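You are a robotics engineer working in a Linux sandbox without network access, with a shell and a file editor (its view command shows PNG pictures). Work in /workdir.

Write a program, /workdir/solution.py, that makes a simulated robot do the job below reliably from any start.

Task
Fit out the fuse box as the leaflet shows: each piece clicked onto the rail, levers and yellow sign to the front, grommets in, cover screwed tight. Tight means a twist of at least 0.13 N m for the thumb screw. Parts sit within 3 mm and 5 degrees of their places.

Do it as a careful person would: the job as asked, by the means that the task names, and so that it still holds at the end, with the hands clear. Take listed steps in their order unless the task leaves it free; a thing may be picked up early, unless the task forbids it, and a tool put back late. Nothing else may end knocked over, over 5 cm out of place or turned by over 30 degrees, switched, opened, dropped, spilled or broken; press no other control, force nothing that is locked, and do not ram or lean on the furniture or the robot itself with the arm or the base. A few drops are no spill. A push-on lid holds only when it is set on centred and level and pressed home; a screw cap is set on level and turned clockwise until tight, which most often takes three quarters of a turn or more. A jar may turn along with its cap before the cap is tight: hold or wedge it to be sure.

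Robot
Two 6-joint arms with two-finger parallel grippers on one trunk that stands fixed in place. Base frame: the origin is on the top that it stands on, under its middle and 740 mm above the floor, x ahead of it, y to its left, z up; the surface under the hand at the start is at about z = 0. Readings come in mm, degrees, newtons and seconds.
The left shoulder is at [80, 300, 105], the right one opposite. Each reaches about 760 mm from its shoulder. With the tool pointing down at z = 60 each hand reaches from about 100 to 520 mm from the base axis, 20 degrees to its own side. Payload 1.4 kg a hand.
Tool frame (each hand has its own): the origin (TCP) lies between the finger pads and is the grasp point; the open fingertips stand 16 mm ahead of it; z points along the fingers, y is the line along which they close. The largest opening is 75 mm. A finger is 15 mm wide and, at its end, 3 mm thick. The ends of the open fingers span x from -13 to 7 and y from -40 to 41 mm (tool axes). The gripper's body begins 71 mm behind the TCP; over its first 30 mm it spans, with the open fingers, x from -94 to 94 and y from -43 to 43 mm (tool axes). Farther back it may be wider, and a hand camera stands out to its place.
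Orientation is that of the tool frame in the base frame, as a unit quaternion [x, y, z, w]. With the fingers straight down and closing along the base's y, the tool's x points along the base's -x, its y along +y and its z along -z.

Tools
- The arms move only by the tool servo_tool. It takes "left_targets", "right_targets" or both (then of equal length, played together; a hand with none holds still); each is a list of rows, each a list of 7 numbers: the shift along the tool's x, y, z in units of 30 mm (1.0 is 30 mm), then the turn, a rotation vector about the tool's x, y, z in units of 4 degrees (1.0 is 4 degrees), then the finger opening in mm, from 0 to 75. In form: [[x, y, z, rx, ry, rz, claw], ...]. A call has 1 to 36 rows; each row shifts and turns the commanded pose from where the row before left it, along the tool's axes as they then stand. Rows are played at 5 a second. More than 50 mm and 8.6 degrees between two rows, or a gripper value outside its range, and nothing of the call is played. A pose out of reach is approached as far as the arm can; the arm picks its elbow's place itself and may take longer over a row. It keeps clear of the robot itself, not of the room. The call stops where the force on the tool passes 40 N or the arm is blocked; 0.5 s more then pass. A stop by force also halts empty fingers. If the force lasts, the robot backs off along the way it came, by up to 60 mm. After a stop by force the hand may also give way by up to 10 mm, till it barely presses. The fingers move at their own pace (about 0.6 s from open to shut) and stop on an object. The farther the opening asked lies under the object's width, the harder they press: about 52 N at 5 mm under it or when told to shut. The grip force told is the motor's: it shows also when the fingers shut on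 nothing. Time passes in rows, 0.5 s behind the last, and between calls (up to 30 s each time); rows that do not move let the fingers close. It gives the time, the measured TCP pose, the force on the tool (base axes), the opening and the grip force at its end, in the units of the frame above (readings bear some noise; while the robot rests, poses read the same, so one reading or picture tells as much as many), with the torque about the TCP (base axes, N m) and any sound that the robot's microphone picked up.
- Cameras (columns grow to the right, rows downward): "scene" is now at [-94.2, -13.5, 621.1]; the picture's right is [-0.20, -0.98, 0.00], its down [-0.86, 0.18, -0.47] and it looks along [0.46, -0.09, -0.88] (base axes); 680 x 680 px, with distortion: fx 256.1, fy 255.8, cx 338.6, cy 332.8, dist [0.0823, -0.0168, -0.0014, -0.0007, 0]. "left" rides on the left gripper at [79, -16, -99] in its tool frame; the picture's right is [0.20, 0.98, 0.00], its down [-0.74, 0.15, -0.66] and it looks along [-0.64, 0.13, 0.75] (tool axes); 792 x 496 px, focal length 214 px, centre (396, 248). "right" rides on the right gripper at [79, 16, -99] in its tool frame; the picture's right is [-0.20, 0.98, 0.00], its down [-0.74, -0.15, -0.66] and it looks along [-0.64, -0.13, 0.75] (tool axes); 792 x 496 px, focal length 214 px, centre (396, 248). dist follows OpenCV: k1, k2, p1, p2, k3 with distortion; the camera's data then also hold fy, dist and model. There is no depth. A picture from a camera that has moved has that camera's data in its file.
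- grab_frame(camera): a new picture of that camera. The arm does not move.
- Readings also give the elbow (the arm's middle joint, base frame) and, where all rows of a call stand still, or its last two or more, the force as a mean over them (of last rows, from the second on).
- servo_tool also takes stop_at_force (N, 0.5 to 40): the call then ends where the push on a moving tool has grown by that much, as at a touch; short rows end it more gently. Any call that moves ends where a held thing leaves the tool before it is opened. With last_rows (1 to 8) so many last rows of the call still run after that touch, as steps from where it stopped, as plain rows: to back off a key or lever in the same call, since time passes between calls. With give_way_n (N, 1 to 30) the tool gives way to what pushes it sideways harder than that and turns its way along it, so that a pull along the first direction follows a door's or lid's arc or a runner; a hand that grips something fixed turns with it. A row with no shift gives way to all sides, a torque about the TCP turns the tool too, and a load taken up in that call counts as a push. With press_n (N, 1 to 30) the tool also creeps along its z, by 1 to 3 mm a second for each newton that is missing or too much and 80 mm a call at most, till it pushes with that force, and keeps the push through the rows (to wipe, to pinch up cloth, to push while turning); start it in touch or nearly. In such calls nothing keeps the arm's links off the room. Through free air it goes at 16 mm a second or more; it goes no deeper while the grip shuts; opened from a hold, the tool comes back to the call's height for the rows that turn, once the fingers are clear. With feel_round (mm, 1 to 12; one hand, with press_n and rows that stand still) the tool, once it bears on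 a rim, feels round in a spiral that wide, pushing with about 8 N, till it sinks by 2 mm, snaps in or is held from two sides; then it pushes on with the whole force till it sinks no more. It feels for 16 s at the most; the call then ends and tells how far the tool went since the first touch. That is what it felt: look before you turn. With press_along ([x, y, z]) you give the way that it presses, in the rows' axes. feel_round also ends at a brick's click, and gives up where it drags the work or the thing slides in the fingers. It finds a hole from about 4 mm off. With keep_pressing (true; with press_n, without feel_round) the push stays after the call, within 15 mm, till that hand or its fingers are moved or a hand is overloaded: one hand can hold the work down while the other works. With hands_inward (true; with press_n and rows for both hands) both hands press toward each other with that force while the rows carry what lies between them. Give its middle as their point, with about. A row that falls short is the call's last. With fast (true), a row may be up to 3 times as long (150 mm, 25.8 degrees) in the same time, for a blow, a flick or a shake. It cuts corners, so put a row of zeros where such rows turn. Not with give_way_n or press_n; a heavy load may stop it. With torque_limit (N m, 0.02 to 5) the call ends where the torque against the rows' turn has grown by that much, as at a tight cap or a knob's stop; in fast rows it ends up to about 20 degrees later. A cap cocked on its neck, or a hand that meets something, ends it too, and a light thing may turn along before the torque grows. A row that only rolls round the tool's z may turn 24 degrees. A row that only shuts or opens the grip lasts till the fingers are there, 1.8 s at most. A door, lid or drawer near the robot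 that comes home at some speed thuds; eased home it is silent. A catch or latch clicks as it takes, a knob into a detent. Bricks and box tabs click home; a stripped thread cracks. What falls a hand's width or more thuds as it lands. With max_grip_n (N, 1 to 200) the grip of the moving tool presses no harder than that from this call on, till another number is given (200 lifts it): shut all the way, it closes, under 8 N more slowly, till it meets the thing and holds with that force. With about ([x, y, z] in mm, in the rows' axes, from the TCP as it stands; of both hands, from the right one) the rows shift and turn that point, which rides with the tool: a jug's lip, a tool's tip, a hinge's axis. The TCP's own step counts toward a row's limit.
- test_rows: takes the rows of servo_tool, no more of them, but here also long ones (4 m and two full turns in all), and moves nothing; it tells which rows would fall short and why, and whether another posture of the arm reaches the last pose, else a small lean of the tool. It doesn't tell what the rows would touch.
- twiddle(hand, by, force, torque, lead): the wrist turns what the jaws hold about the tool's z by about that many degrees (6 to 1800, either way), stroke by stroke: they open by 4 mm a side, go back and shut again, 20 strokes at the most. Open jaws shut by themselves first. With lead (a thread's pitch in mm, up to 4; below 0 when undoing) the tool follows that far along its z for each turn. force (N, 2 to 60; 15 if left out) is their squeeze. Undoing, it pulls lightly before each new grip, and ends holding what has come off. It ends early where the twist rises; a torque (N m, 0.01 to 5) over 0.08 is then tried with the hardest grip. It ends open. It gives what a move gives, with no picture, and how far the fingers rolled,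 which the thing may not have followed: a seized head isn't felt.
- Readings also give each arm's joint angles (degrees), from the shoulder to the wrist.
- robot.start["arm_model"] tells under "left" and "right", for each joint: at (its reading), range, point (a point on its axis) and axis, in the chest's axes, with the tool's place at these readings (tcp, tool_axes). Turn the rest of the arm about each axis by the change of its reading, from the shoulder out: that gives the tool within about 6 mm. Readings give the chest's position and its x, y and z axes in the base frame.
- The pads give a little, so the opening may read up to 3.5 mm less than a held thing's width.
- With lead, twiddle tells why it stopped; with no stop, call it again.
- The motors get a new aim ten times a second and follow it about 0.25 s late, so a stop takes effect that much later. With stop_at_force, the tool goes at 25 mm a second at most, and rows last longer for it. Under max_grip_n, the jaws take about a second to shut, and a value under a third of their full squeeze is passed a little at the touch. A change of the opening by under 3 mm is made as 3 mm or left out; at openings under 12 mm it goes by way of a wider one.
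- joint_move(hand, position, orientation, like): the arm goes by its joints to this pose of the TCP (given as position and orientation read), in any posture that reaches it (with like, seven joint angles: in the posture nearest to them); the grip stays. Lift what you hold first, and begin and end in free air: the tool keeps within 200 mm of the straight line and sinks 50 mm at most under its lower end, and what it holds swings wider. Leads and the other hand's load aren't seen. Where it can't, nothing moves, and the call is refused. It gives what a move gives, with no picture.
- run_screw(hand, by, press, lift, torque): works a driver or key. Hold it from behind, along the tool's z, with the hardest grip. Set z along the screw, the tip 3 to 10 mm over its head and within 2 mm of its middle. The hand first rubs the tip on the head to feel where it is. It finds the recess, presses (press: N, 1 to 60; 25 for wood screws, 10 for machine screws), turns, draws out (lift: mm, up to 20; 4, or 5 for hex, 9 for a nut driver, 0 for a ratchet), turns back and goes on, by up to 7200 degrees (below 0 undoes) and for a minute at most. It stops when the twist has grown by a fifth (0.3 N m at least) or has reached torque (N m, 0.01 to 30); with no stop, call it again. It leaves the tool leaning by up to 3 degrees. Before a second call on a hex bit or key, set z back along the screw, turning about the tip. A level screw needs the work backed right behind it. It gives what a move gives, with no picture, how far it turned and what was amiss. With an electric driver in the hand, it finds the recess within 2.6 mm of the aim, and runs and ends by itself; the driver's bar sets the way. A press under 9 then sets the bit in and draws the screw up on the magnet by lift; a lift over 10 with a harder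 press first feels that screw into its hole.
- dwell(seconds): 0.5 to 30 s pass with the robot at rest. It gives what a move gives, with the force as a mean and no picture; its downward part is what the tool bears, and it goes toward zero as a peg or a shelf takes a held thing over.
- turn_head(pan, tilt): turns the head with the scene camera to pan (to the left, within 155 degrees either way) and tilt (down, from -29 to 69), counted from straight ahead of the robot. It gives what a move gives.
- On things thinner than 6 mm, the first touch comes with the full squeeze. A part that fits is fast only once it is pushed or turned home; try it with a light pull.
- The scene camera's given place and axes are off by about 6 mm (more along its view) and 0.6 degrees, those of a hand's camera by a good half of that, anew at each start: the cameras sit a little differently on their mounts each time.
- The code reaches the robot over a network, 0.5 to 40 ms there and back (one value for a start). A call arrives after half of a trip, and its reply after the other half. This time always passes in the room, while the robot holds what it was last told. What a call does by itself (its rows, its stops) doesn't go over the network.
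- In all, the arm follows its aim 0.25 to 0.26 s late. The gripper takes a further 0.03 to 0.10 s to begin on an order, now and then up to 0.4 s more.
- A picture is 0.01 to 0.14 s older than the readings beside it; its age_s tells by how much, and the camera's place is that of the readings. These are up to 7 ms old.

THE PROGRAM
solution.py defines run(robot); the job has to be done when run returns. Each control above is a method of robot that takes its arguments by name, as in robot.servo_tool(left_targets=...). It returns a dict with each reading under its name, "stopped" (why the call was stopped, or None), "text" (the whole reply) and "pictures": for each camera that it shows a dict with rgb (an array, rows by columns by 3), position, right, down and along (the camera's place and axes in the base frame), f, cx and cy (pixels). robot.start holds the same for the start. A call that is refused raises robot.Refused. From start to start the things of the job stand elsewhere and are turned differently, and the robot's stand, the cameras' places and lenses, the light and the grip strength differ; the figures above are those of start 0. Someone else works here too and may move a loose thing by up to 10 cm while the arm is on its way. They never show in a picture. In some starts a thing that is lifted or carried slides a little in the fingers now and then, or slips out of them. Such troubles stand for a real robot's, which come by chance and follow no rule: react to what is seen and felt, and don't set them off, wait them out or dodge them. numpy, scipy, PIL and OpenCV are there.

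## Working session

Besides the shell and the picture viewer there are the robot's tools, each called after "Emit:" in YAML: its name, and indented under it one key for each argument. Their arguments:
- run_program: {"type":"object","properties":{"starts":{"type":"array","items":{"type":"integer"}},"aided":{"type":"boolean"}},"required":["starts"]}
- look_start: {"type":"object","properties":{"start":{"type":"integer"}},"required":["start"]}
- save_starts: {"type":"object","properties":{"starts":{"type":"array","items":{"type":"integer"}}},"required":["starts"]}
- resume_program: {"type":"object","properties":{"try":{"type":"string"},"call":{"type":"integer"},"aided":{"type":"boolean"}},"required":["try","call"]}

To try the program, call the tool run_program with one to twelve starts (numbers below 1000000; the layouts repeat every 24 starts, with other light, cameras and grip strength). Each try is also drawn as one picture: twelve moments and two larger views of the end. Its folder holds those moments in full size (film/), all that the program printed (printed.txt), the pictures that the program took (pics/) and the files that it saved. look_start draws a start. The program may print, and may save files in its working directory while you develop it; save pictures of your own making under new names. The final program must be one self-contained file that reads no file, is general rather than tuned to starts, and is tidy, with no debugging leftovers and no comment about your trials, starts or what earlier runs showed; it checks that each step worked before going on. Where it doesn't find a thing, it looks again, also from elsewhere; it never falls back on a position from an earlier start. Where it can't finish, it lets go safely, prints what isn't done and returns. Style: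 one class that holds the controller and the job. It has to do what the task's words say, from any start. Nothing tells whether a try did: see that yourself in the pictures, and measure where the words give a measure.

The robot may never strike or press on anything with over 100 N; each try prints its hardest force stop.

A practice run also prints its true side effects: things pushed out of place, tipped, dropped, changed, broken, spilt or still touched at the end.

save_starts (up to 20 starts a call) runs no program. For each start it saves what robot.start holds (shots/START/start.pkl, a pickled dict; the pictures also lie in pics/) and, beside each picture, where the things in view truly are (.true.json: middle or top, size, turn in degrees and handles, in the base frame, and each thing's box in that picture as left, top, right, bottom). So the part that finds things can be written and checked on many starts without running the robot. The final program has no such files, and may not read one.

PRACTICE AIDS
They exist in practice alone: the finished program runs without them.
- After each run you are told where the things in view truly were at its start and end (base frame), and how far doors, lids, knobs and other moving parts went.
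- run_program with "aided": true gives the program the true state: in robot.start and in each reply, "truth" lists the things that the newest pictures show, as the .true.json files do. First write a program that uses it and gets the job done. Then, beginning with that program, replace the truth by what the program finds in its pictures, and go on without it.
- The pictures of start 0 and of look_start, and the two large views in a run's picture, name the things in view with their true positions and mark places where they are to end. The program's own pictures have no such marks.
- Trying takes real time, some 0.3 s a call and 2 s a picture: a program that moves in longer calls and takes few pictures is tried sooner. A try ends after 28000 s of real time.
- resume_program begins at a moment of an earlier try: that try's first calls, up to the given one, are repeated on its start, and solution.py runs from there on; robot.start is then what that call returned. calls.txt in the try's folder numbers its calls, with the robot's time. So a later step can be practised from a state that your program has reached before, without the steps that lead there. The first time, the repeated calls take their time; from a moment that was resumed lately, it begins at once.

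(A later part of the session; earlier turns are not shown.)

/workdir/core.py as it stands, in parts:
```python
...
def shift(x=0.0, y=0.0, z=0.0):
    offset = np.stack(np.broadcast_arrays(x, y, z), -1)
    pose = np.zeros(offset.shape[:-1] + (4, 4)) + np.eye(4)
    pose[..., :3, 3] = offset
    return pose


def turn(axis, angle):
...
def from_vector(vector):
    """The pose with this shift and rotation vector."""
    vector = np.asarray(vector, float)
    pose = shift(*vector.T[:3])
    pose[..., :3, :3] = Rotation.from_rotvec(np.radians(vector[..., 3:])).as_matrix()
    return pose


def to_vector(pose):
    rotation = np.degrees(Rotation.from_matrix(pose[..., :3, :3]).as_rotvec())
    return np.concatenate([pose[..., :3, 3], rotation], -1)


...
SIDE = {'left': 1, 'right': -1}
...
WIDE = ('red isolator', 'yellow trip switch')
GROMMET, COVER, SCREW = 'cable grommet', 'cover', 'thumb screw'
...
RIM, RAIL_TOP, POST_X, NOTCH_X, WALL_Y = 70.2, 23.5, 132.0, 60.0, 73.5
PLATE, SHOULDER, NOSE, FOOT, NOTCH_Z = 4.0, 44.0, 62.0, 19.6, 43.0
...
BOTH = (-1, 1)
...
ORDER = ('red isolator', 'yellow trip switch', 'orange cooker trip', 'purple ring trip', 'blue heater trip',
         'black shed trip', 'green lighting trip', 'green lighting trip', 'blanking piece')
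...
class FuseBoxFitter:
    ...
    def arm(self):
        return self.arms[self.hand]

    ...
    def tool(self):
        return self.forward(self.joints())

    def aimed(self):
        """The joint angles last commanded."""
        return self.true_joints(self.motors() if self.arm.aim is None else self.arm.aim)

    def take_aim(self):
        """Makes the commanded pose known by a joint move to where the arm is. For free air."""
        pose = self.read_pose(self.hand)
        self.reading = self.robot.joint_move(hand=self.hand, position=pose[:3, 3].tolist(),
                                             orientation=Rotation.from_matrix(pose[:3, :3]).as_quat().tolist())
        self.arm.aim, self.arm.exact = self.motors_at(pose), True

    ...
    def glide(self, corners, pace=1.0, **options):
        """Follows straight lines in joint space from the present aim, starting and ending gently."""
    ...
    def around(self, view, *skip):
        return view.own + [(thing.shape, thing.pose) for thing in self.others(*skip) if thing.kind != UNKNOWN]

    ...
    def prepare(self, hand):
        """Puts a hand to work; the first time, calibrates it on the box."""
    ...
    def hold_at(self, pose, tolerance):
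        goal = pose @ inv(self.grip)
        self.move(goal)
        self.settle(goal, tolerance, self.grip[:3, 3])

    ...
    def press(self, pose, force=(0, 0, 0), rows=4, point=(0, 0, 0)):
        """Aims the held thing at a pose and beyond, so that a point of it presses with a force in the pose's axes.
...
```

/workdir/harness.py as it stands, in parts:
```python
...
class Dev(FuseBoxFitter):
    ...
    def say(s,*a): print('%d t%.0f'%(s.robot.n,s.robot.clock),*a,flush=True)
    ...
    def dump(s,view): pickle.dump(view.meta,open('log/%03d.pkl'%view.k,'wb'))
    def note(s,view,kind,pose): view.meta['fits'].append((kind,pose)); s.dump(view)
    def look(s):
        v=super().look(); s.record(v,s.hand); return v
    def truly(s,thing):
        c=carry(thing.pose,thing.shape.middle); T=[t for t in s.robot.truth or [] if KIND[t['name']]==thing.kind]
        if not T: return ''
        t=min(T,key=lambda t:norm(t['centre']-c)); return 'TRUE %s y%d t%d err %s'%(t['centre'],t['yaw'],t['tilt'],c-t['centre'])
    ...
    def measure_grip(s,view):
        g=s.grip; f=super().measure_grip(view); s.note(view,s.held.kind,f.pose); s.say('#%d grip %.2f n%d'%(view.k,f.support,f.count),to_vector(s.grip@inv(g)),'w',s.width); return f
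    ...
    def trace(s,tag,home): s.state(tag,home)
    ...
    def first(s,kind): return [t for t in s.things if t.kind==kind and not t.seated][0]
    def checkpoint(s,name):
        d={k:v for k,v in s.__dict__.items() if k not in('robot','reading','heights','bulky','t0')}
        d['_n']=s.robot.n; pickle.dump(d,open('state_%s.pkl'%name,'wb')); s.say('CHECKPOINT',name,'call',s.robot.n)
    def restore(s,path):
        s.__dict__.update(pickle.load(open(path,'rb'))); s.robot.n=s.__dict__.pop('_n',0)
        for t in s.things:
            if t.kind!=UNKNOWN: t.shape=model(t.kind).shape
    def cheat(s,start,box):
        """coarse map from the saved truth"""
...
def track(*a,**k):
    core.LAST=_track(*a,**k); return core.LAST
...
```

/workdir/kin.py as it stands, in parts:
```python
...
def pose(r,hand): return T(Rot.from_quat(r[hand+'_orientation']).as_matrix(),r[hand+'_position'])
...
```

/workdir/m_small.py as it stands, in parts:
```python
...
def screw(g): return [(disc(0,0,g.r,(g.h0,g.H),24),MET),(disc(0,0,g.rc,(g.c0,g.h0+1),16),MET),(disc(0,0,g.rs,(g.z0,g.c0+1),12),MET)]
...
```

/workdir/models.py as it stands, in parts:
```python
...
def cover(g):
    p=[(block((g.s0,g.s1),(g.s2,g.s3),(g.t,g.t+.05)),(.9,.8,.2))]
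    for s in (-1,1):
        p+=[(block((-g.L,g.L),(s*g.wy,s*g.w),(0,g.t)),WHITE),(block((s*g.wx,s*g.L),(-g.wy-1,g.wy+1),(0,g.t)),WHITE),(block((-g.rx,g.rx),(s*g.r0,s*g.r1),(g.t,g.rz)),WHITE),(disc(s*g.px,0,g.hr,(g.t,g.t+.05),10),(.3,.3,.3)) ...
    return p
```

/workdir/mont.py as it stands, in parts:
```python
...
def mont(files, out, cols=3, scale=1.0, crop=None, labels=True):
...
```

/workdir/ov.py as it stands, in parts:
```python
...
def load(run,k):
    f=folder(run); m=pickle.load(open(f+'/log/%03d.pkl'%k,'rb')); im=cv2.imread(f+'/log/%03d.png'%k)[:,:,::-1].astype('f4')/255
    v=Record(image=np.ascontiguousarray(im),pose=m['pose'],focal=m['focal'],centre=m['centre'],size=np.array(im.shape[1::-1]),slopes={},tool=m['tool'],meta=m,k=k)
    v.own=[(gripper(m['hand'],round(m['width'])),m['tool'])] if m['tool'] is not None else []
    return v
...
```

View /workdir/v/a.png

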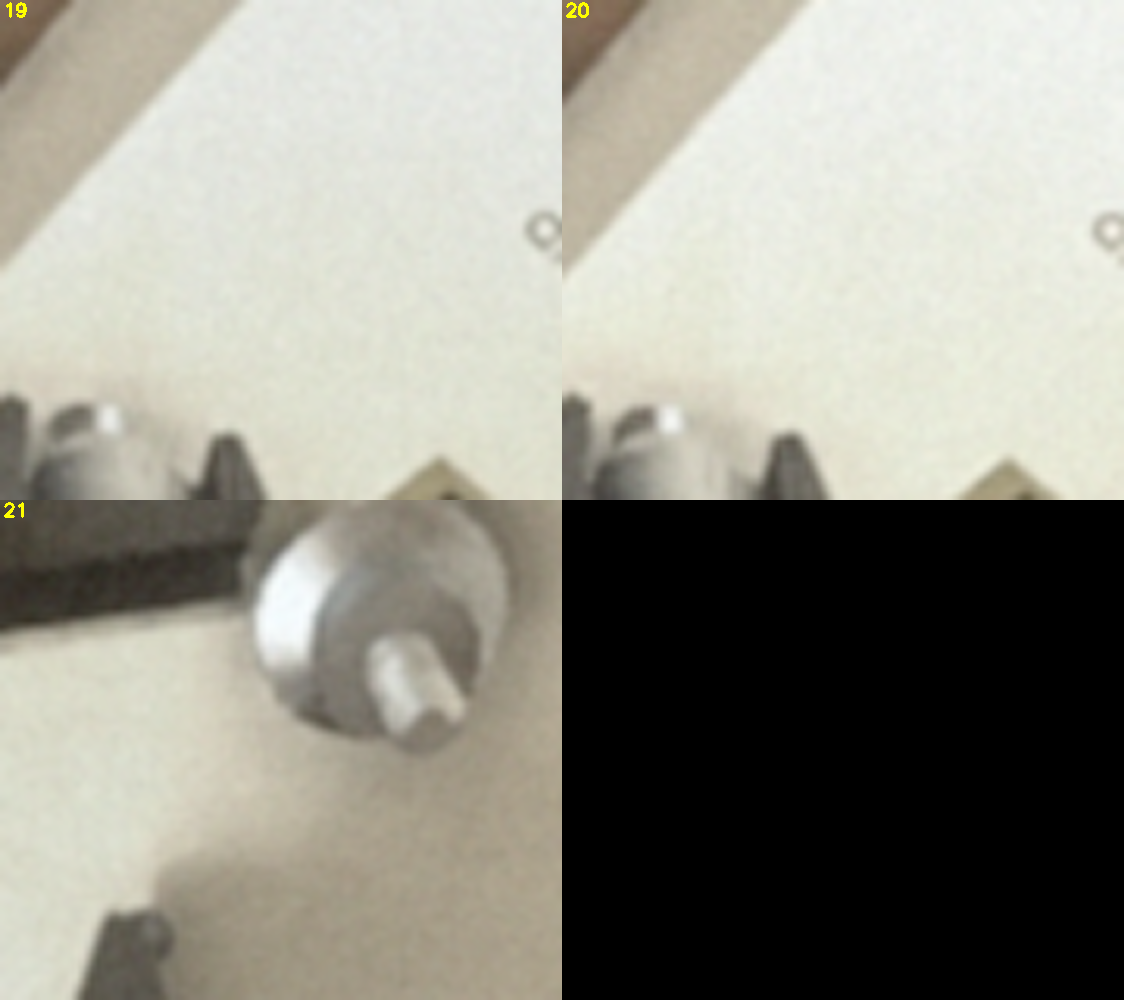

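```bash
cd /workdir; cat > solution.py <<'E'
import sys
sys.path.insert(0,'/workdir')
from harness import *
def txt(r):
    for l in r['text'].split('\n'):
        if not re.match('(right_|chest|head|left_(joint|elbow|orient|gripper|posit|ft))',l): print('      |',l[:400])
def run(robot):
    s=Dev(robot); s.restore('/workdir/runs/016_start51/state_screw_over.pkl'); s.verbose=True; s.robot.n=84
    t=s.held; cover=[x for x in s.things if x.kind==COVER][0]
    yaw=to_vector(inv(s.box.pose)@s.tool()@s.grip)[5]
    def hole():
        v=s.look(); s.measure_grip(v); f=track(v,cover.shape,cover.pose,s.around(v,cover),(2,2,1.5,.4,.4,.5),cover.pose); s.note(v,COVER,f.pose)
        s.say('cover',f.support,to_vector(inv(cover.pose)@f.pose),s.truly(t),s.truly(cover)); cover.pose=f.pose
        return f.pose@shift(POST_X,0,PLATE)@turn(Z,yaw)
    home=hole()
    d=np.array([0,1.,0]); tilt=from_vector([0,0,0,*(10*np.cross((0,0,1),d))])
    s.hold_at(home@shift(*(-1.5*d+(0,0,3)))@tilt,.7); s.trace('over',home); home=hole()
    s.press(home@shift(*(-1.5*d))@tilt,(0,0,-2)); s.trace('touch',home); s.look()
    s.press(home@shift(z=-1)@tilt,2.5*d+(0,0,-2)); s.trace('hook',home); s.look()
    s.press(home@shift(z=-2),1.5*d+(0,0,-3)); s.trace('level',home); s.look()
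    s.press(home@shift(z=-4),(0,0,-4)); s.trace('down',home); hole()
    for f in ((2,0),(-2,0),(0,2),(0,-2),(0,0)): s.press(home@shift(z=-5),(*f,-4)); s.trace('wiggle',home)
    hole(); s.checkpoint('screw_in')
E
```

```text
(no output)
```

Emit:
resume_program:
  try: "016_start51"
  call: 84
  aided: true

```text
start 51: the program ran to its end; ended at 128 s after 20 calls; force stops 0; side effects: fb screw0 is still touched; picture: runs/019_start51/film.png
truly, at the start (base frame, mm): cable grommet middle [335.0, -82.0, 13.0], turned -92.0 degrees; cable grommet middle [295.0, -104.0, 13.0], turned -104.0 degrees; fuse box cover middle [230.0, 88.0, 10.0], turned -17.0 degrees; isolator middle [224.0, 823.0, 18.0], turned -111.0 degrees; trip switch middle [79.0, 514.0, 18.0], turned 18.0 degrees; cooker trip middle [251.0, 706.0, 9.0], turned 125.0 degrees; ring trip middle [217.0, 591.0, 9.0], turned 57.0 degrees; heater trip middle [134.0, 758.0, 9.0], turned 6.0 degrees; shed trip middle [343.0, 619.0, 9.0], turned -176.0 degrees; lighting trip middle [461.0, 690.0, 9.0], turned -113.0 degrees; lighting trip middle [410.0, 837.0, 9.0], turned -54.0 degrees; blanking piece middle [414.0, 511.0, 9.0], turned -119.0 degrees; thumb screw middle [220.0, -63.0, 19.0], turned -90.0 degrees; thumb screw middle [220.0, -117.0, 19.0], turned -90.0 degrees; leaflet middle [579.0, 400.0, 133.0], turned -90.0 degrees
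truly, at the end (base frame, mm): cable grommet middle [335.0, -82.0, 13.0], turned -92.0 degrees; cable grommet middle [295.0, -104.0, 13.0], turned -104.0 degrees; fuse box cover middle [288.0, 358.0, 80.0], turned -89.0 degrees; isolator middle [224.0, 823.0, 18.0], turned -111.0 degrees; trip switch middle [79.0, 514.0, 18.0], turned 18.0 degrees; cooker trip middle [251.0, 706.0, 9.0], turned 125.0 degrees; ring trip middle [217.0, 591.0, 9.0], turned 57.0 degrees; heater trip middle [134.0, 758.0, 9.0], turned 6.0 degrees; lighting trip middle [461.0, 690.0, 9.0], turned -113.0 degrees; lighting trip middle [410.0, 837.0, 9.0], turned -54.0 degrees; blanking piece middle [414.0, 511.0, 9.0], turned -119.0 degrees; thumb screw middle [290.0, 225.0, 79.0], turned -90.0 degrees; thumb screw middle [220.0, -117.0, 19.0], turned -90.0 degrees; leaflet middle [579.0, 400.0, 133.0], turned -90.0 degrees
85 t109 #19 grip 0.56 n49 [-0.1  0.   0.1 -0.  -0.2  0. ] w 17.9
85 t109 cover 0.6609093291832558 [ 1.4  2.4 -0.1  0.  -0.   0.1] TRUE [285.0, 218.0, 94.0] y-91 t0 err [-0.7 -1.5  0.3] TRUE [287.0, 350.0, 80.0] y-90 t0 err [-2.4 -0.6  0.2]
89 t114   settle 1.3 -> 0.6 (0.4 deg) in 3
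89 t114 over [-0.1 -1.   2.8 -9.6  0.  -0.1] lag [ 1.3 -2.6  2.2] F [-0.8, 1.1, -1.2] w 17.9
90 t114 #20 grip 0.64 n53 [-0.7  0.   0.9 -0.  -0.8  0. ] w 17.9
90 t114 cover 0.728971578476813 [ 0.1  0.3  0.  -0.1 -0.1  0.1] TRUE [286.0, 219.0, 92.0] y-91 t10 err [ 0.8 -1.7 -0.7] TRUE [287.0, 350.0, 80.0] y-90 t0 err [ 0.  -2.   0.1]
91 t116 touch [ 1.7  0.6 -1.8 -9.5 -0.5  0. ] lag [-0.1 -1.6 -0.8] F [0.3, -1.3, 0.2] w 17.9
93 t118 hook [-1.1  8.8 -4.9 -7.5  0.2 -0. ] lag [-4.8  3.4 -1.9] F [0.6, -1.4, 0.3] w 17.9
95 t119 level [-1.9 12.1 -6.6  2.5  0.5 -0.4] lag [ 0.9 -1.3  0.2] F [-1.5, 0.8, -1.7] w 17.9
97 t120 down [-1.4 10.1 -7.6  2.2  0.5 -0.2] lag [ 5.7 -5.2 -1.7] F [-0.3, 1.1, -0.2] w 17.9
98 t120 #24 grip 0.64 n46 [ 0.6 -0.  -0.6 -0.  -0.  -0. ] w 17.9
98 t120 cover 0.4112148141532259 [-1.8 -1.6  0.6 -0.2  0.2 -0.3] TRUE [281.0, 225.0, 83.0] y-90 t3 err [-0.  -2.2 -0.1] TRUE [283.0, 357.0, 80.0] y-92 t0 err [ 4.4 -9.   0.2]
99 t122 wiggle [ 10.5   3.3 -10.7   1.2  -2.2   0. ] lag [ 5.2 -2.2  0. ] F [0.7, -0.5, 0.3] w 17.9
100 t124 wiggle [  5.4   3.7 -10.5   1.4  -1.1   0. ] lag [-13.9  -5.9   1.5] F [2.3, 1.0, -1.0] w 17.9
101 t125 wiggle [  4.9   9.6 -10.8   2.4  -0.8  -0.2] lag [-7.8  0.2  0.1] F [-3.0, -0.1, -2.0] w 17.9
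102 t126 wiggle [  6.4   4.5 -11.    1.4  -1.2  -0.2] lag [  5.6 -11.9   1.9] F [-1.0, 3.2, 0.6] w 17.9
103 t128 wiggle [  6.    5.6 -11.    1.7  -1.2  -0.2] lag [-2.  -4.9  0.8] F [0.8, 0.9, -0.5] w 17.9
104 t128 #25 grip 0.67 n47 [-0.  -0.1  0.1 -0.  -0.  -0. ] w 17.9
104 t128 cover 0.5626770764551743 [ 0.4  0.2  1.5 -0.  -0.3 -0.1] TRUE [290.0, 225.0, 79.0] y-90 t2 err [-0.2 -2.1 -0.3] TRUE [288.0, 358.0, 80.0] y-89 t0 err [-2.2 -8.3  0.7]
104 t128 CHECKPOINT screw_in call 104
```

```bash
cd /workdir
cat > solution.py <<'E'
import sys
sys.path.insert(0,'/workdir')
from harness import *
def run(robot):
    s=Dev(robot); n=int(os.getcwd().split('start')[-1]); s.cheat(n,shift(285,350)@turn(Z,-90))
    s.hand='right'; s.take_aim(); q=s.aimed().copy(); s.glide([q-(0,20,0,0,0,0),np.array([-80,-45,120,50,0,0.])])
    s.hand='left'; s.take_aim(); s.prepare('left'); s.say('calibrated',s.arm.errors)
    jobs=[(GROMMET,shift(NOTCH_X*k,WALL_Y,NOTCH_Z),s.slot_in) for k in BOTH]
    x=99
    for kind in ORDER:
        w=18 if kind in WIDE else 9; jobs.append((kind,shift(x-w,0,FOOT),s.clip_on)); x-=2*w
    jobs.append((COVER,shift(z=RIM),s.put_on))
    for k,(kind,place,step) in enumerate(jobs):
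        s.checkpoint('job%d'%k); t=s.first(kind); step(t,place); v=s.look(); s.say('DONE',kind,s.truly(t))
    s.checkpoint('covered')
E
```

```text
(no output)
```

Emit:
run_program:
  starts: [51,37]
  aided: true

```text
start 51: the program crashed; ended at 46 s after 27 calls; force stops 0; side effects: none; picture: runs/020_start51/film.png
truly, at the start (base frame, mm): cable grommet middle [335.0, -82.0, 13.0], turned -92.0 degrees; cable grommet middle [295.0, -104.0, 13.0], turned -104.0 degrees; fuse box cover middle [230.0, 88.0, 10.0], turned -17.0 degrees; isolator middle [224.0, 823.0, 18.0], turned -111.0 degrees; trip switch middle [79.0, 514.0, 18.0], turned 18.0 degrees; cooker trip middle [251.0, 706.0, 9.0], turned 125.0 degrees; ring trip middle [217.0, 591.0, 9.0], turned 57.0 degrees; heater trip middle [134.0, 758.0, 9.0], turned 6.0 degrees; shed trip middle [343.0, 619.0, 9.0], turned -176.0 degrees; lighting trip middle [461.0, 690.0, 9.0], turned -113.0 degrees; lighting trip middle [410.0, 837.0, 9.0], turned -54.0 degrees; blanking piece middle [414.0, 511.0, 9.0], turned -119.0 degrees; thumb screw middle [220.0, -63.0, 19.0], turned -90.0 degrees; thumb screw middle [220.0, -117.0, 19.0], turned -90.0 degrees; leaflet middle [579.0, 400.0, 133.0], turned -90.0 degrees
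truly, at the end (base frame, mm): cable grommet middle [388.0, -89.0, 13.0], turned -103.0 degrees; cable grommet middle [295.0, -104.0, 13.0], turned -104.0 degrees; fuse box cover middle [230.0, 88.0, 10.0], turned -17.0 degrees; isolator middle [224.0, 823.0, 18.0], turned -111.0 degrees; trip switch middle [79.0, 514.0, 18.0], turned 18.0 degrees; cooker trip middle [251.0, 706.0, 9.0], turned 125.0 degrees; ring trip middle [217.0, 591.0, 9.0], turned 57.0 degrees; heater trip middle [134.0, 758.0, 9.0], turned 6.0 degrees; shed trip middle [343.0, 619.0, 9.0], turned -176.0 degrees; lighting trip middle [461.0, 690.0, 9.0], turned -113.0 degrees; lighting trip middle [410.0, 837.0, 9.0], turned -54.0 degrees; blanking piece middle [414.0, 511.0, 9.0], turned -119.0 degrees; thumb screw middle [220.0, -63.0, 19.0], turned -90.0 degrees; thumb screw middle [220.0, -117.0, 19.0], turned -90.0 degrees
9 t12 #3 box 0.84 n322 [ 2.3 -2.8 -0.8 -1.  -0.2  0.1]
11 t16 #4 box 0.71 n347 [ 1.7 -1.6 -1.9 -0.4 -0.6 -0.6]
13 t19 #5 box 0.85 n435 [ 0.2  2.1 -1.5  0.2 -0.1  0.1]
15 t22 #6 box 0.80 n496 [-0.5  0.7 -0.3  0.1 -0.1 -0.1]
17 t26 #7 box 0.79 n249 [ 3.2 -0.7 -1.8  0.1 -0.2  0.1]
19 t29 #8 box 0.86 n418 [ 1.1 -0.1  0.4 -0.3  0.2 -0.1]
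21 t36 #9 box 0.70 n514 [ 0.1 -0.5 -0.5  0.  -0.1 -0.3]
23 t39 #10 box 0.79 n475 [-0.8 -0.4  0.7 -0.   0.2 -0.2]
25 t42 #11 box 0.86 n353 [ 1.1  0.8 -0.3  0.  -0.1 -0.2]
25 t42 calibrated [-0.   0.5  0.5 -0.8  0.1  0.2  0.4  1.5  1.2 -0.  -1.2 -0.3 -1.5  0.1 -0.3 -0.1  0.1]
25 t42 CHECKPOINT job0 call 25
25 t42 plan cable grommet left cost 3.9 lean -22 w 13.5 final 0.1s
27 t46 #12 see cable grommet False 0.00 moved [-0.  0.  0.  0.  0.  0.] facing 0.0 TRUE [295.0, -104.0, 13.0] y-104 t0 err [40.  22.   0.2]
Traceback (most recent call last):
  File "solution.py", line 14, in run
    s.checkpoint('job%d'%k); t=s.first(kind); step(t,place); v=s.look(); s.say('DONE',kind,s.truly(t))
                                              ~~~~^^^^^^^^^
  File "/workdir/core.py", line 1190, in slot_in
    seat = self.fetch(thing, place)
  File "/workdir/core.py", line 1128, in fetch
    step = self.pick(thing, self.box.pose @ seat)
  File "/workdir/core.py", line 1076, in pick
    raise RuntimeError('the %s is not where it was' % thing.kind)
RuntimeError: the cable grommet is not where it was

start 37: the program crashed; ended at 93 s after 63 calls; force stops 0; side effects: none; picture: runs/020_start37/film.png
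truly, at the start (base frame, mm): cable grommet middle [301.0, -96.0, 13.0], turned 1.0 degrees; cable grommet middle [356.0, -81.0, 13.0], turned 98.0 degrees; fuse box cover middle [315.0, 91.0, 10.0], turned 2.0 degrees; isolator middle [409.0, 600.0, 18.0], turned -147.0 degrees; trip switch middle [410.0, 839.0, 18.0], turned 174.0 degrees; cooker trip middle [102.0, 747.0, 9.0], turned -50.0 degrees; ring trip middle [305.0, 635.0, 9.0], turned 150.0 degrees; heater trip middle [294.0, 745.0, 9.0], turned -94.0 degrees; shed trip middle [24.0, 549.0, 9.0], turned -20.0 degrees; lighting trip middle [156.0, 576.0, 9.0], turned 175.0 degrees; lighting trip middle [434.0, 468.0, 9.0], turned -174.0 degrees; blanking piece middle [206.0, 874.0, 9.0], turned 21.0 degrees; thumb screw middle [220.0, -63.0, 19.0], turned -90.0 degrees; thumb screw middle [190.0, -102.0, 10.0], turned 58.0 degrees; leaflet middle [579.0, 400.0, 133.0], turned -90.0 degrees
truly, at the end (base frame, mm): cable grommet middle [358.0, 410.0, 56.0], turned 90.0 degrees; cable grommet middle [337.0, -160.0, 13.0], turned 98.0 degrees; fuse box cover middle [315.0, 91.0, 10.0], turned 2.0 degrees; isolator middle [409.0, 600.0, 18.0], turned -147.0 degrees; trip switch middle [410.0, 839.0, 18.0], turned 174.0 degrees; cooker trip middle [102.0, 747.0, 9.0], turned -50.0 degrees; ring trip middle [305.0, 635.0, 9.0], turned 150.0 degrees; heater trip middle [294.0, 745.0, 9.0], turned -94.0 degrees; shed trip middle [24.0, 549.0, 9.0], turned -20.0 degrees; lighting trip middle [156.0, 576.0, 9.0], turned 175.0 degrees; lighting trip middle [434.0, 468.0, 9.0], turned -174.0 degrees; blanking piece middle [206.0, 874.0, 9.0], turned 21.0 degrees; thumb screw middle [220.0, -63.0, 19.0],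 turned -90.0 degrees; thumb screw middle [190.0, -102.0, 10.0], turned 58.0 degrees
0.4 -10.1   0.1] lag [ 1.9  0.3 -0.2] F [-1.3, 0.4, -1.0] w 13.1
44 t67 touch [ 3.8  0.3 21.6  0.4 -9.9 -0. ] lag [-2.1 -0.8 -5.3] F [1.1, -0.5, 4.3] w 13.1
45 t68 hook [-0.4 -0.2 20.8 -0.  -9.6 -0.2] lag [ -3.8 -12.1 -10.8] F [1.0, 2.2, 4.4] w 13.1
46 t69 level [ 0.2  0.6 22.  -0.3 -0.5 -0.2] lag [ -4.1 -11.3 -11.9] F [-0.8, 0.1, 6.9] w 13.0
47 t71 half [ 1.1  0.6 21.7 -0.4 -0.8 -0.3] lag [ -2.9  -3.3 -18.2] F [0.0, -0.9, 10.1] w 13.0
49 t72 #14 grip 0.88 n44 [-0.5  0.1  0.2  0.   1.2  0. ] w 13.0
49 t72 #14 box 0.86 n283 [ 0.8 -0.2  0.4  0.  -0.1 -0.2]
50 t73 over [ 4.1 -0.1 30.3  0.1 -9.5 -0.3] lag [-0.1 -0.2  0.6] F [1.5, 0.5, 0.4] w 13.0
51 t75 touch [ 4.1  1.5 20.8  0.3 -9.5 -0.1] lag [-0.8 -1.3 -4.7] F [0.0, -0.6, 1.9] w 13.0
52 t76 hook [-0.9  0.2 18.5 -0.1 -9.1 -0.1] lag [ -3.2 -11.8  -8.8] F [-1.8, 2.6, 2.9] w 13.0
53 t77 level [-1.7  0.8 13.6  0.2  0.5  0.1] lag [-4.2 -9.9 -3.8] F [1.4, 1.6, 1.4] w 13.0
54 t79 half [-0.8  1.7  4.8  0.8  0.2  0.2] lag [-2.3 -1.9 -1.4] F [-3.0, 0.8, -0.9] w 13.0
55 t80 press [-1.1  2.1 -0.7  0.8  0.4  0.1] lag [ -8.7  -6.4 -13.9] F [2.2, 0.5, 9.1] w 13.0
56 t81 press [-1.8  2.9 -2.1  0.9  0.9  0.1] lag [-24.8 -17.1 -32.3] F [0.6, 1.0, 16.8] w 13.0
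57 t83 press [-3.5  6.1 -6.3  1.6  1.2  0.1] lag [-37.  -25.2 -42.5] F [-0.7, 1.2, 22.3] w 13.0
58 t84 relaxed [0.2 2.1 0.1 0.4 0.4 0.2] lag [ 1.9 -0.4 -0.1] F [-3.3, -0.7, -2.2] w 13.0
61 t87 DONE cable grommet TRUE [358.0, 410.0, 56.0] y90 t0 err [0.5 0.  0.2]
61 t87 CHECKPOINT job1 call 61
61 t87 plan cable grommet left cost 3.5 lean 22 w 13.5 final 0.0s
63 t93 #16 see cable grommet False 0.00 moved [0. 0. 0. 0. 0. 0.] facing 0.0 TRUE [337.0, -160.0, 13.0] y98 t0 err [19.  79.   0.2]
Traceback (most recent call last):
  File "solution.py", line 14, in run
    s.checkpoint('job%d'%k); t=s.first(kind); step(t,place); v=s.look(); s.say('DONE',kind,s.truly(t))
                                              ~~~~^^^^^^^^^
  File "/workdir/core.py", line 1190, in slot_in
    seat = self.fetch(thing, place)
  File "/workdir/core.py", line 1128, in fetch
    step = self.pick(thing, self.box.pose @ seat)
  File "/workdir/core.py", line 1076, in pick
    raise RuntimeError('the %s is not where it was' % thing.kind)
RuntimeError: the cable grommet is not where it was
```

```bash
cd /workdir; cat mont.py; python - <<'E'
import cv2,numpy as np
from mont import mont
ims=[]
for n in (0,3,5,10,12,13):
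    im=cv2.imread('shots/%d/pics/000_scene.png'%n); cv2.putText(im,str(n),(5,25),0,1,(0,255,255),2); ims.append(cv2.resize(im,None,fx=.85,fy=.85,interpolation=cv2.INTER_AREA))
mont(ims,'v/a.png',3)
import json,glob
for n in range(24):
    seen={}
    for c in ('scene','left','right'):
        for t in json.load(open('shots/%d/pics/000_%s.true.json'%(n,c)))['things']: seen[tuple(t['centre'])]=t
    L=[(t['centre'],t['yaw']) for t in seen.values() if t['name']=='leaflet']
    print(n,len(seen),L,[ (t['name'][:4],t['tilt']) for t in seen.values() if (t['tilt']<45)==('trip' in t['name'] or 'iso' in t['name'] or 'blank' in t['name'])], set(t['name'] for t in seen.values())-{'isolator','trip switch','cooker trip','ring trip','heater trip','shed trip','lighting trip','blanking piece','cable grommet','fuse box cover','thumb screw','leaflet'})
E
```

```text
import sys, cv2, numpy as np
def mont(files, out, cols=3, scale=1.0, crop=None, labels=True):
    ims=[]
    for f in files:
        im=cv2.imread(f) if isinstance(f,str) else f
        if crop: im=im[crop[1]:crop[3],crop[0]:crop[2]]
        im=cv2.resize(im,None,fx=scale,fy=scale,interpolation=cv2.INTER_CUBIC if scale>1 else cv2.INTER_AREA)
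        if labels and isinstance(f,str): cv2.putText(im,f[-34:],(3,14),0,0.45,(0,255,255),1)
        ims.append(im)
    h=max(i.shape[0] for i in ims); w=max(i.shape[1] for i in ims)
    rows=(len(ims)+cols-1)//cols
    M=np.zeros((rows*h,cols*w,3),np.uint8)
    for k,i in enumerate(ims):
        M[k//cols*h:k//cols*h+i.shape[0],k%cols*w:k%cols*w+i.shape[1]]=i
    cv2.imwrite(out,M)
0 15 [([552.0, 57.0, 133.0], -45.0)] [('cook', 0)] set()
1 15 [([579.0, 400.0, 133.0], -90.0)] [('blan', 0)] set()
2 15 [([490.0, 384.0, 133.0], -88.0)] [('blan', 0)] set()
3 15 [([579.0, 400.0, 133.0], -90.0)] [] set()
4 15 [([579.0, 400.0, 133.0], -90.0)] [('heat', 0), ('blan', 0)] set()
5 15 [([568.0, -314.0, 133.0], -92.0)] [] set()
6 15 [([579.0, 415.0, 133.0], -90.0)] [] set()
7 15 [([585.0, 392.0, 133.0], -89.0)] [] set()
8 15 [([565.0, 381.0, 133.0], -89.0)] [('blan', 0)] set()
9 15 [([579.0, 400.0, 133.0], -90.0)] [] set()
10 15 [([529.0, 350.0, 133.0], -90.0)] [] set()
11 15 [([579.0, 400.0, 133.0], -90.0)] [] set()
12 15 [([529.0, 350.0, 133.0], -90.0)] [('shed', 0), ('thum', 91)] set()
13 15 [([579.0, 400.0, 133.0], -90.0)] [('thum', 91)] set()
14 15 [([579.0, 400.0, 133.0], -90.0)] [] set()
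15 15 [([584.0, 374.0, 133.0], -91.0)] [('thum', 91)] set()
16 15 [([585.0, 384.0, 133.0], -91.0)] [('shed', 0)] set()
17 15 [([530.0, 331.0, 133.0], -92.0)] [('trip', 0)] set()
18 15 [([577.0, 413.0, 133.0], -89.0)] [('blan', 0), ('thum', 91)] set()
19 15 [([579.0, 400.0, 133.0], -90.0)] [('shed', 0), ('blan', 0)] set()
20 15 [([584.0, 394.0, 133.0], -89.0)] [('thum', 91), ('thum', 91)] set()
21 15 [([580.0, 407.0, 133.0], -88.0)] [] set()
22 15 [([568.0, 396.0, 133.0], -89.0)] [] set()
23 15 [([579.0, 400.0, 133.0], -90.0)] [('cook', 0), ('thum', 91)] set()
```

View /workdir/v/a.png

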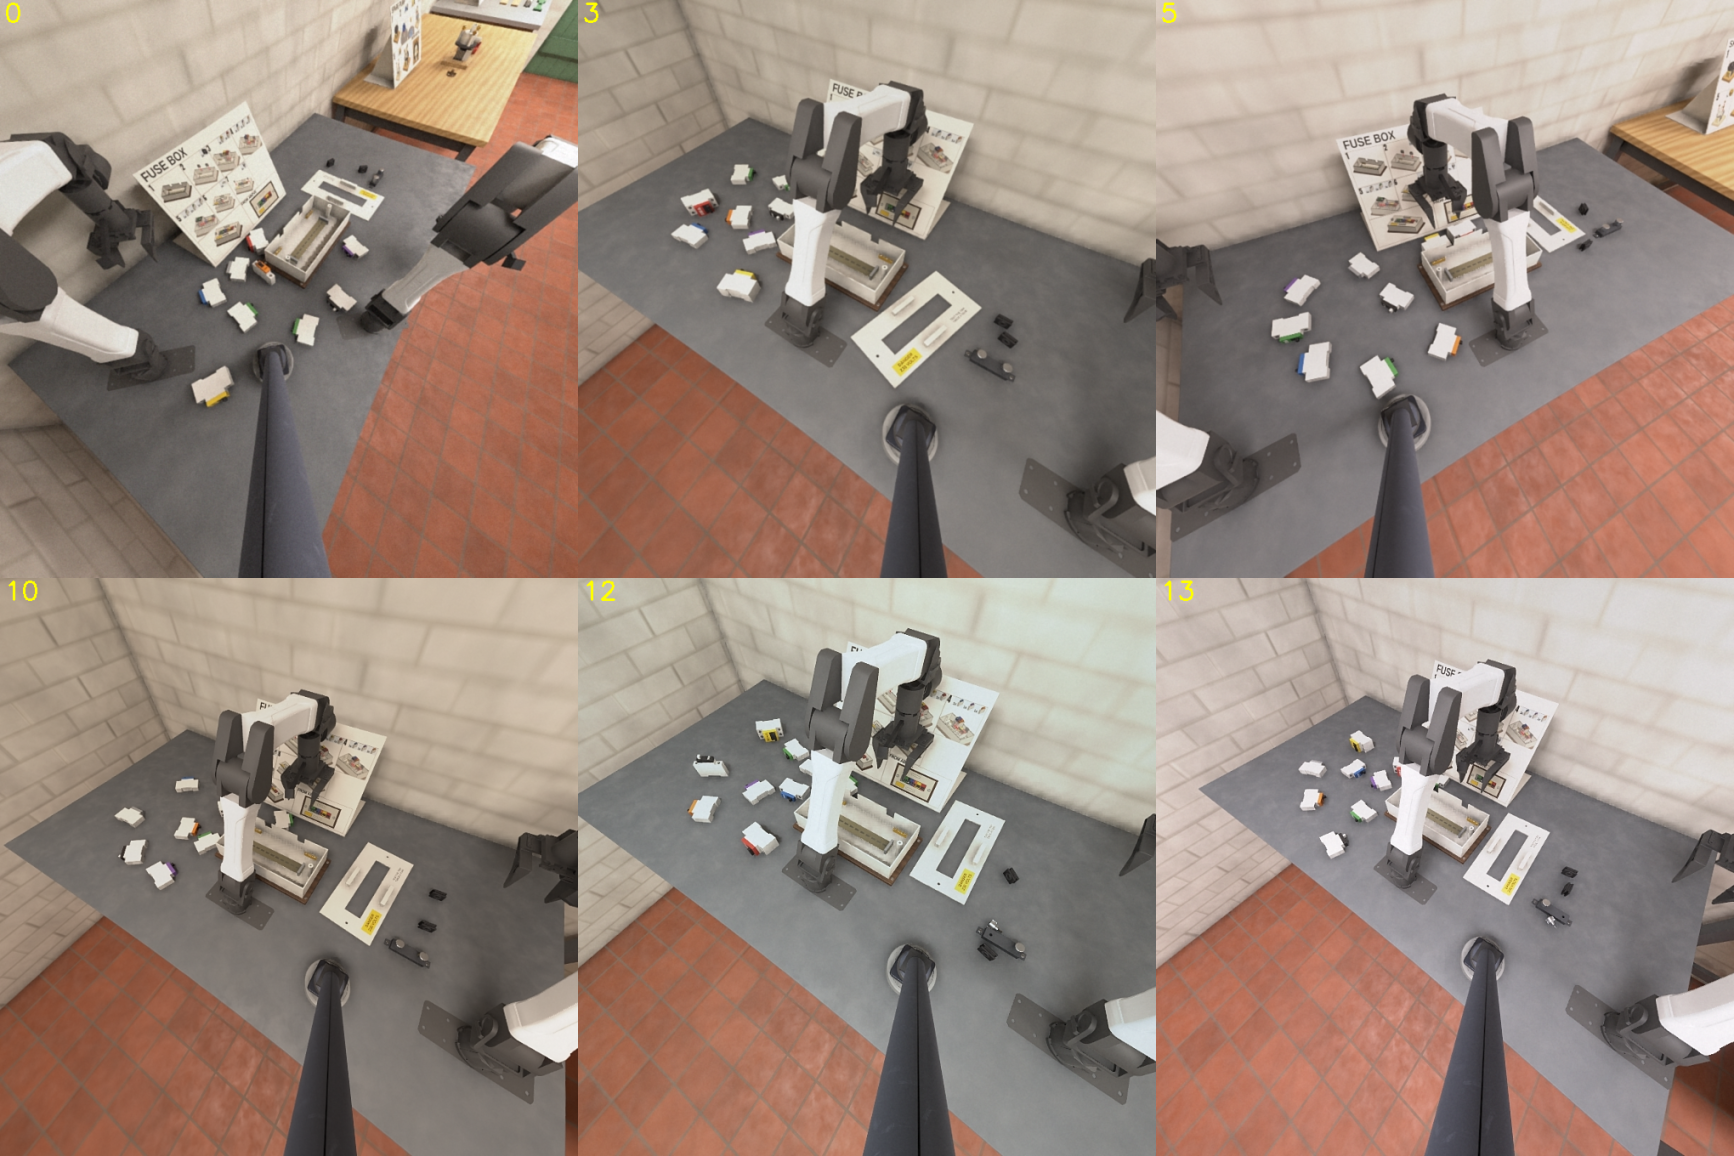

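```bash
cd /workdir; cat > solution.py <<'E'
import sys
sys.path.insert(0,'/workdir')
from harness import *
def run(robot):
    s=Dev(robot)
    for s.hand in SIDE:
        s.take_aim(); q=s.aimed().copy(); s.glide([q-(0,20,0,0,0,0),np.array([q[0],-45,120,50,0,0.])])
    out=[]
    for pan in (-55,0,55):
        r=s.robot.turn_head(pan=pan,tilt=55); s.reading=r
        p=r['pictures'].get('scene') or s.robot.grab_frame(camera='scene')['pictures']['scene']; out.append(p)
    pickle.dump(dict(pics=out,reading={k:v for k,v in r.items() if k!='pictures'}),open('scene.pkl','wb')); print(list(r['pictures']))
E
```

```text
(no output)
```

Emit:
run_program:
  starts: [0,2,5,8,12,17]

```text
start 0: the program ran to its end; ended at 12 s after 10 calls; force stops 0; side effects: none; picture: runs/021_start0/film.png
truly, at the start (base frame, mm): cable grommet middle [707.0, -506.0, 13.0], turned 84.0 degrees; cable grommet middle [775.0, -383.0, 13.0], turned -67.0 degrees; fuse box cover middle [595.0, -380.0, 10.0], turned 44.0 degrees; isolator middle [401.0, -7.0, 18.0], turned 101.0 degrees; trip switch middle [-28.0, 146.0, 18.0], turned -162.0 degrees; cooker trip middle [272.0, -15.0, 35.0], turned 126.0 degrees; ring trip middle [320.0, -329.0, 9.0], turned 114.0 degrees; heater trip middle [236.0, 154.0, 9.0], turned 107.0 degrees; shed trip middle [142.0, -222.0, 9.0], turned 122.0 degrees; lighting trip middle [152.0, 57.0, 9.0], turned -59.0 degrees; lighting trip middle [76.0, -99.0, 9.0], turned 63.0 degrees; blanking piece middle [311.0, 66.0, 9.0], turned 72.0 degrees; thumb screw middle [624.0, -525.0, 19.0], turned -45.0 degrees; thumb screw middle [663.0, -564.0, 19.0], turned -45.0 degrees; leaflet middle [552.0, 57.0, 133.0], turned -45.0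 degrees
truly, at the end (base frame, mm): cable grommet middle [707.0, -506.0, 13.0], turned 84.0 degrees; cable grommet middle [775.0, -383.0, 13.0], turned -67.0 degrees; fuse box cover middle [595.0, -380.0, 10.0], turned 44.0 degrees; isolator middle [401.0, -7.0, 18.0], turned 101.0 degrees; trip switch middle [-28.0, 146.0, 18.0], turned -162.0 degrees; cooker trip middle [272.0, -15.0, 35.0], turned 126.0 degrees; ring trip middle [320.0, -329.0, 9.0], turned 114.0 degrees; heater trip middle [236.0, 154.0, 9.0], turned 107.0 degrees; shed trip middle [142.0, -222.0, 9.0], turned 122.0 degrees; lighting trip middle [152.0, 57.0, 9.0], turned -59.0 degrees; lighting trip middle [76.0, -99.0, 9.0], turned 63.0 degrees; blanking piece middle [311.0, 66.0, 9.0], turned 72.0 degrees; thumb screw middle [624.0, -525.0, 19.0], turned -45.0 degrees; thumb screw middle [663.0, -564.0, 19.0], turned -45.0 degrees; leaflet middle [552.0, 57.0, 133.0], turned -45.0 degrees
[]

start 2: the program ran to its end; ended at 12 s after 10 calls; force stops 0; side effects: none; picture: runs/021_start2/film.png
truly, at the start (base frame, mm): cable grommet middle [331.0, -112.0, 13.0], turned 63.0 degrees; cable grommet middle [280.0, -120.0, 13.0], turned -117.0 degrees; fuse box cover middle [349.0, 54.0, 10.0], turned -3.0 degrees; isolator middle [306.0, 580.0, 18.0], turned 180.0 degrees; trip switch middle [268.0, 853.0, 18.0], turned -97.0 degrees; cooker trip middle [65.0, 717.0, 9.0], turned 69.0 degrees; ring trip middle [60.0, 514.0, 9.0], turned 118.0 degrees; heater trip middle [347.0, 802.0, 9.0], turned 150.0 degrees; shed trip middle [201.0, 675.0, 9.0], turned 154.0 degrees; lighting trip middle [473.0, 777.0, 9.0], turned 104.0 degrees; lighting trip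 middle [449.0, 663.0, 9.0], turned -131.0 degrees; blanking piece middle [312.0, 669.0, 31.0], turned -115.0 degrees; thumb screw middle [220.0, -63.0, 19.0], turned -90.0 degrees; thumb screw middle [220.0, -117.0, 19.0], turned -90.0 degrees; leaflet middle [490.0, 384.0, 133.0], turned -88.0 degrees
truly, at the end (base frame, mm): cable grommet middle [331.0, -112.0, 13.0], turned 63.0 degrees; cable grommet middle [280.0, -120.0, 13.0], turned -117.0 degrees; fuse box cover middle [349.0, 54.0, 10.0], turned -3.0 degrees; isolator middle [306.0, 580.0, 18.0], turned 180.0 degrees; trip switch middle [268.0, 853.0, 18.0], turned -97.0 degrees; ring trip middle [60.0, 514.0, 9.0], turned 118.0 degrees; heater trip middle [347.0, 802.0, 9.0], turned 150.0 degrees; lighting trip middle [473.0, 777.0, 9.0], turned 104.0 degrees; lighting trip middle [449.0, 663.0, 9.0], turned -131.0 degrees; blanking piece middle [312.0, 669.0, 31.0], turned -115.0 degrees; thumb screw middle [220.0, -63.0, 19.0], turned -90.0 degrees; thumb screw middle [220.0, -117.0, 19.0], turned -90.0 degrees; leaflet middle [490.0, 384.0, 133.0], turned -88.0 degrees
[]

start 5: the program ran to its end; ended at 12 s after 10 calls; force stops 0; side effects: none; picture: runs/021_start5/film.png
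truly, at the start (base frame, mm): cable grommet middle [199.0, -675.0, 13.0], turned -82.0 degrees; cable grommet middle [325.0, -784.0, 13.0], turned -21.0 degrees; fuse box cover middle [386.0, -635.0, 10.0], turned 3.0 degrees; isolator middle [410.0, -367.0, 18.0], turned -177.0 degrees; trip switch middle [409.0, -265.0, 18.0], turned 0.0 degrees; cooker trip middle [114.0, -154.0, 9.0], turned -136.0 degrees; ring trip middle [439.0, 133.0, 9.0], turned 40.0 degrees; heater trip middle [216.0, 141.0, 9.0], turned 74.0 degrees; shed trip middle [288.0, -83.0, 9.0], turned 124.0 degrees; lighting trip middle [322.0, 170.0, 9.0], turned 170.0 degrees; lighting trip middle [119.0, 9.0, 9.0], turned -80.0 degrees; blanking piece middle [435.0, -40.0, 9.0], turned 113.0 degrees; thumb screw middle [220.0, -763.0, 19.0], turned -90.0 degrees; thumb screw middle [220.0, -817.0, 19.0], turned -90.0 degrees; leaflet middle [568.0, -314.0, 133.0], turned -92.0 degrees
truly, at the end (base frame, mm): fuse box cover middle [386.0, -635.0, 10.0], turned 3.0 degrees; isolator middle [410.0, -367.0, 18.0], turned -177.0 degrees; trip switch middle [409.0, -265.0, 18.0], turned 0.0 degrees; cooker trip middle [114.0, -154.0, 9.0], turned -136.0 degrees; ring trip middle [439.0, 133.0, 9.0], turned 40.0 degrees; heater trip middle [216.0, 141.0, 9.0], turned 74.0 degrees; shed trip middle [288.0, -83.0, 9.0], turned 124.0 degrees; lighting trip middle [322.0, 170.0, 9.0], turned 170.0 degrees; lighting trip middle [119.0, 9.0, 9.0], turned -80.0 degrees; blanking piece middle [435.0, -40.0, 9.0], turned 113.0 degrees; leaflet middle [568.0, -314.0, 133.0], turned -92.0 degrees
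[]

start 8: the program ran to its end; ended at 12 s after 10 calls; force stops 0; side effects: none; picture: runs/021_start8/film.png
truly, at the start (base frame, mm): cable grommet middle [449.0, -86.0, 13.0], turned -139.0 degrees; cable grommet middle [288.0, -95.0, 13.0], turned -107.0 degrees; fuse box cover middle [347.0, 52.0, 10.0], turned -2.0 degrees; isolator middle [482.0, 694.0, 18.0], turned 90.0 degrees; trip switch middle [146.0, 873.0, 18.0], turned 99.0 degrees; cooker trip middle [85.0, 741.0, 9.0], turned -160.0 degrees; ring trip middle [143.0, 544.0, 9.0], turned 115.0 degrees; heater trip middle [476.0, 803.0, 9.0], turned 163.0 degrees; shed trip middle [287.0, 687.0, 9.0], turned -94.0 degrees; lighting trip middle [366.0, 584.0, 9.0], turned 84.0 degrees; lighting trip middle [302.0, 814.0, 9.0], turned -109.0 degrees; blanking piece middle [172.0, 651.0, 31.0], turned -72.0 degrees; thumb screw middle [220.0, -63.0, 19.0], turned -90.0 degrees; thumb screw middle [220.0, -117.0, 19.0], turned -90.0 degrees; leaflet middle [565.0, 381.0, 133.0], turned -89.0 degrees
truly, at the end (base frame, mm): cable grommet middle [449.0, -86.0, 13.0], turned -139.0 degrees; cable grommet middle [288.0, -95.0, 13.0], turned -107.0 degrees; fuse box cover middle [347.0, 52.0, 10.0], turned -2.0 degrees; isolator middle [482.0, 694.0, 18.0], turned 90.0 degrees; trip switch middle [146.0, 873.0, 18.0], turned 99.0 degrees; cooker trip middle [85.0, 741.0, 9.0], turned -160.0 degrees; ring trip middle [143.0, 544.0, 9.0], turned 115.0 degrees; heater trip middle [476.0, 803.0, 9.0], turned 163.0 degrees; shed trip middle [287.0, 687.0, 9.0], turned -94.0 degrees; lighting trip middle [366.0, 584.0, 9.0], turned 84.0 degrees; lighting trip middle [302.0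, 814.0, 9.0], turned -109.0 degrees; thumb screw middle [220.0, -63.0, 19.0], turned -90.0 degrees; thumb screw middle [220.0, -117.0, 19.0], turned -90.0 degrees; leaflet middle [565.0, 381.0, 133.0], turned -89.0 degrees
[]

start 12: the program ran to its end; ended at 12 s after 10 calls; force stops 0; side effects: none; picture: runs/021_start12/film.png
truly, at the start (base frame, mm): cable grommet middle [130.0, -120.0, 13.0], turned -104.0 degrees; cable grommet middle [339.0, -100.0, 13.0], turned -131.0 degrees; fuse box cover middle [356.0, 42.0, 10.0], turned 2.0 degrees; isolator middle [55.0, 502.0, 18.0], turned 175.0 degrees; trip switch middle [410.0, 787.0, 18.0], turned -132.0 degrees; cooker trip middle [52.0, 717.0, 9.0], turned 119.0 degrees; ring trip middle [193.0, 644.0, 9.0], turned 79.0 degrees; heater trip middle [250.0, 552.0, 9.0], turned -172.0 degrees; shed trip middle [171.0, 803.0, 35.0], turned -143.0 degrees; lighting trip middle [369.0, 433.0, 9.0], turned -13.0 degrees; lighting trip middle [388.0, 666.0, 9.0], turned 165.0 degrees; blanking piece middle [367.0, 556.0, 9.0], turned -3.0 degrees; thumb screw middle [194.0, -117.0, 10.0], turned 78.0 degrees; thumb screw middle [170.0, -167.0, 19.0], turned -90.0 degrees; leaflet middle [529.0, 350.0, 133.0], turned -90.0 degrees
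truly, at the end (base frame, mm): cable grommet middle [130.0, -120.0, 13.0], turned -104.0 degrees; cable grommet middle [339.0, -100.0, 13.0], turned -131.0 degrees; fuse box cover middle [356.0, 42.0, 10.0], turned 2.0 degrees; isolator middle [55.0, 502.0, 18.0], turned 175.0 degrees; trip switch middle [410.0, 787.0, 18.0], turned -132.0 degrees; cooker trip middle [52.0, 717.0, 9.0], turned 119.0 degrees; heater trip middle [250.0, 552.0, 9.0], turned -172.0 degrees; shed trip middle [171.0, 803.0, 35.0], turned -143.0 degrees; lighting trip middle [369.0, 433.0, 9.0], turned -13.0 degrees; lighting trip middle [388.0, 666.0, 9.0], turned 165.0 degrees; blanking piece middle [367.0, 556.0, 9.0], turned -3.0 degrees; thumb screw middle [194.0, -117.0, 10.0], turned 78.0 degrees; thumb screw middle [170.0, -167.0, 19.0], turned -90.0 degrees; leaflet middle [529.0, 350.0, 133.0], turned -90.0 degrees
[]

start 17: the program ran to its end; ended at 12 s after 10 calls; force stops 0; side effects: none; picture: runs/021_start17/film.png
truly, at the start (base frame, mm): cable grommet middle [273.0, -167.0, 13.0], turned -105.0 degrees; cable grommet middle [229.0, -116.0, 13.0], turned 58.0 degrees; fuse box cover middle [285.0, 9.0, 10.0], turned -1.0 degrees; isolator middle [279.0, 566.0, 18.0], turned 81.0 degrees; trip switch middle [189.0, 522.0, 35.0], turned -12.0 degrees; cooker trip middle [213.0, 667.0, 9.0], turned -176.0 degrees; ring trip middle [55.0, 488.0, 9.0], turned -166.0 degrees; heater trip middle [67.0, 607.0, 9.0], turned -13.0 degrees; shed trip middle [469.0, 605.0, 9.0], turned 75.0 degrees; lighting trip middle [59.0, 758.0, 9.0], turned 110.0 degrees; lighting trip middle [445.0, 770.0, 9.0], turned 6.0 degrees; blanking piece middle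 [265.0, 776.0, 9.0], turned -68.0 degrees; thumb screw middle [170.0, -113.0, 19.0], turned -90.0 degrees; thumb screw middle [170.0, -167.0, 19.0], turned -90.0 degrees; leaflet middle [530.0, 331.0, 133.0], turned -92.0 degrees
truly, at the end (base frame, mm): cable grommet middle [273.0, -167.0, 13.0], turned -105.0 degrees; cable grommet middle [229.0, -116.0, 13.0], turned 58.0 degrees; fuse box cover middle [285.0, 9.0, 10.0], turned -1.0 degrees; isolator middle [279.0, 566.0, 18.0], turned 81.0 degrees; trip switch middle [189.0, 522.0, 35.0], turned -12.0 degrees; ring trip middle [55.0, 488.0, 9.0], turned -166.0 degrees; shed trip middle [469.0, 605.0, 9.0], turned 75.0 degrees; lighting trip middle [59.0, 758.0, 9.0], turned 110.0 degrees; lighting trip middle [445.0, 770.0, 9.0], turned 6.0 degrees; thumb screw middle [170.0, -113.0, 19.0], turned -90.0 degrees; thumb screw middle [170.0, -167.0, 19.0], turned -90.0 degrees; leaflet middle [530.0, 331.0, 133.0], turned -92.0 degrees
[]
```

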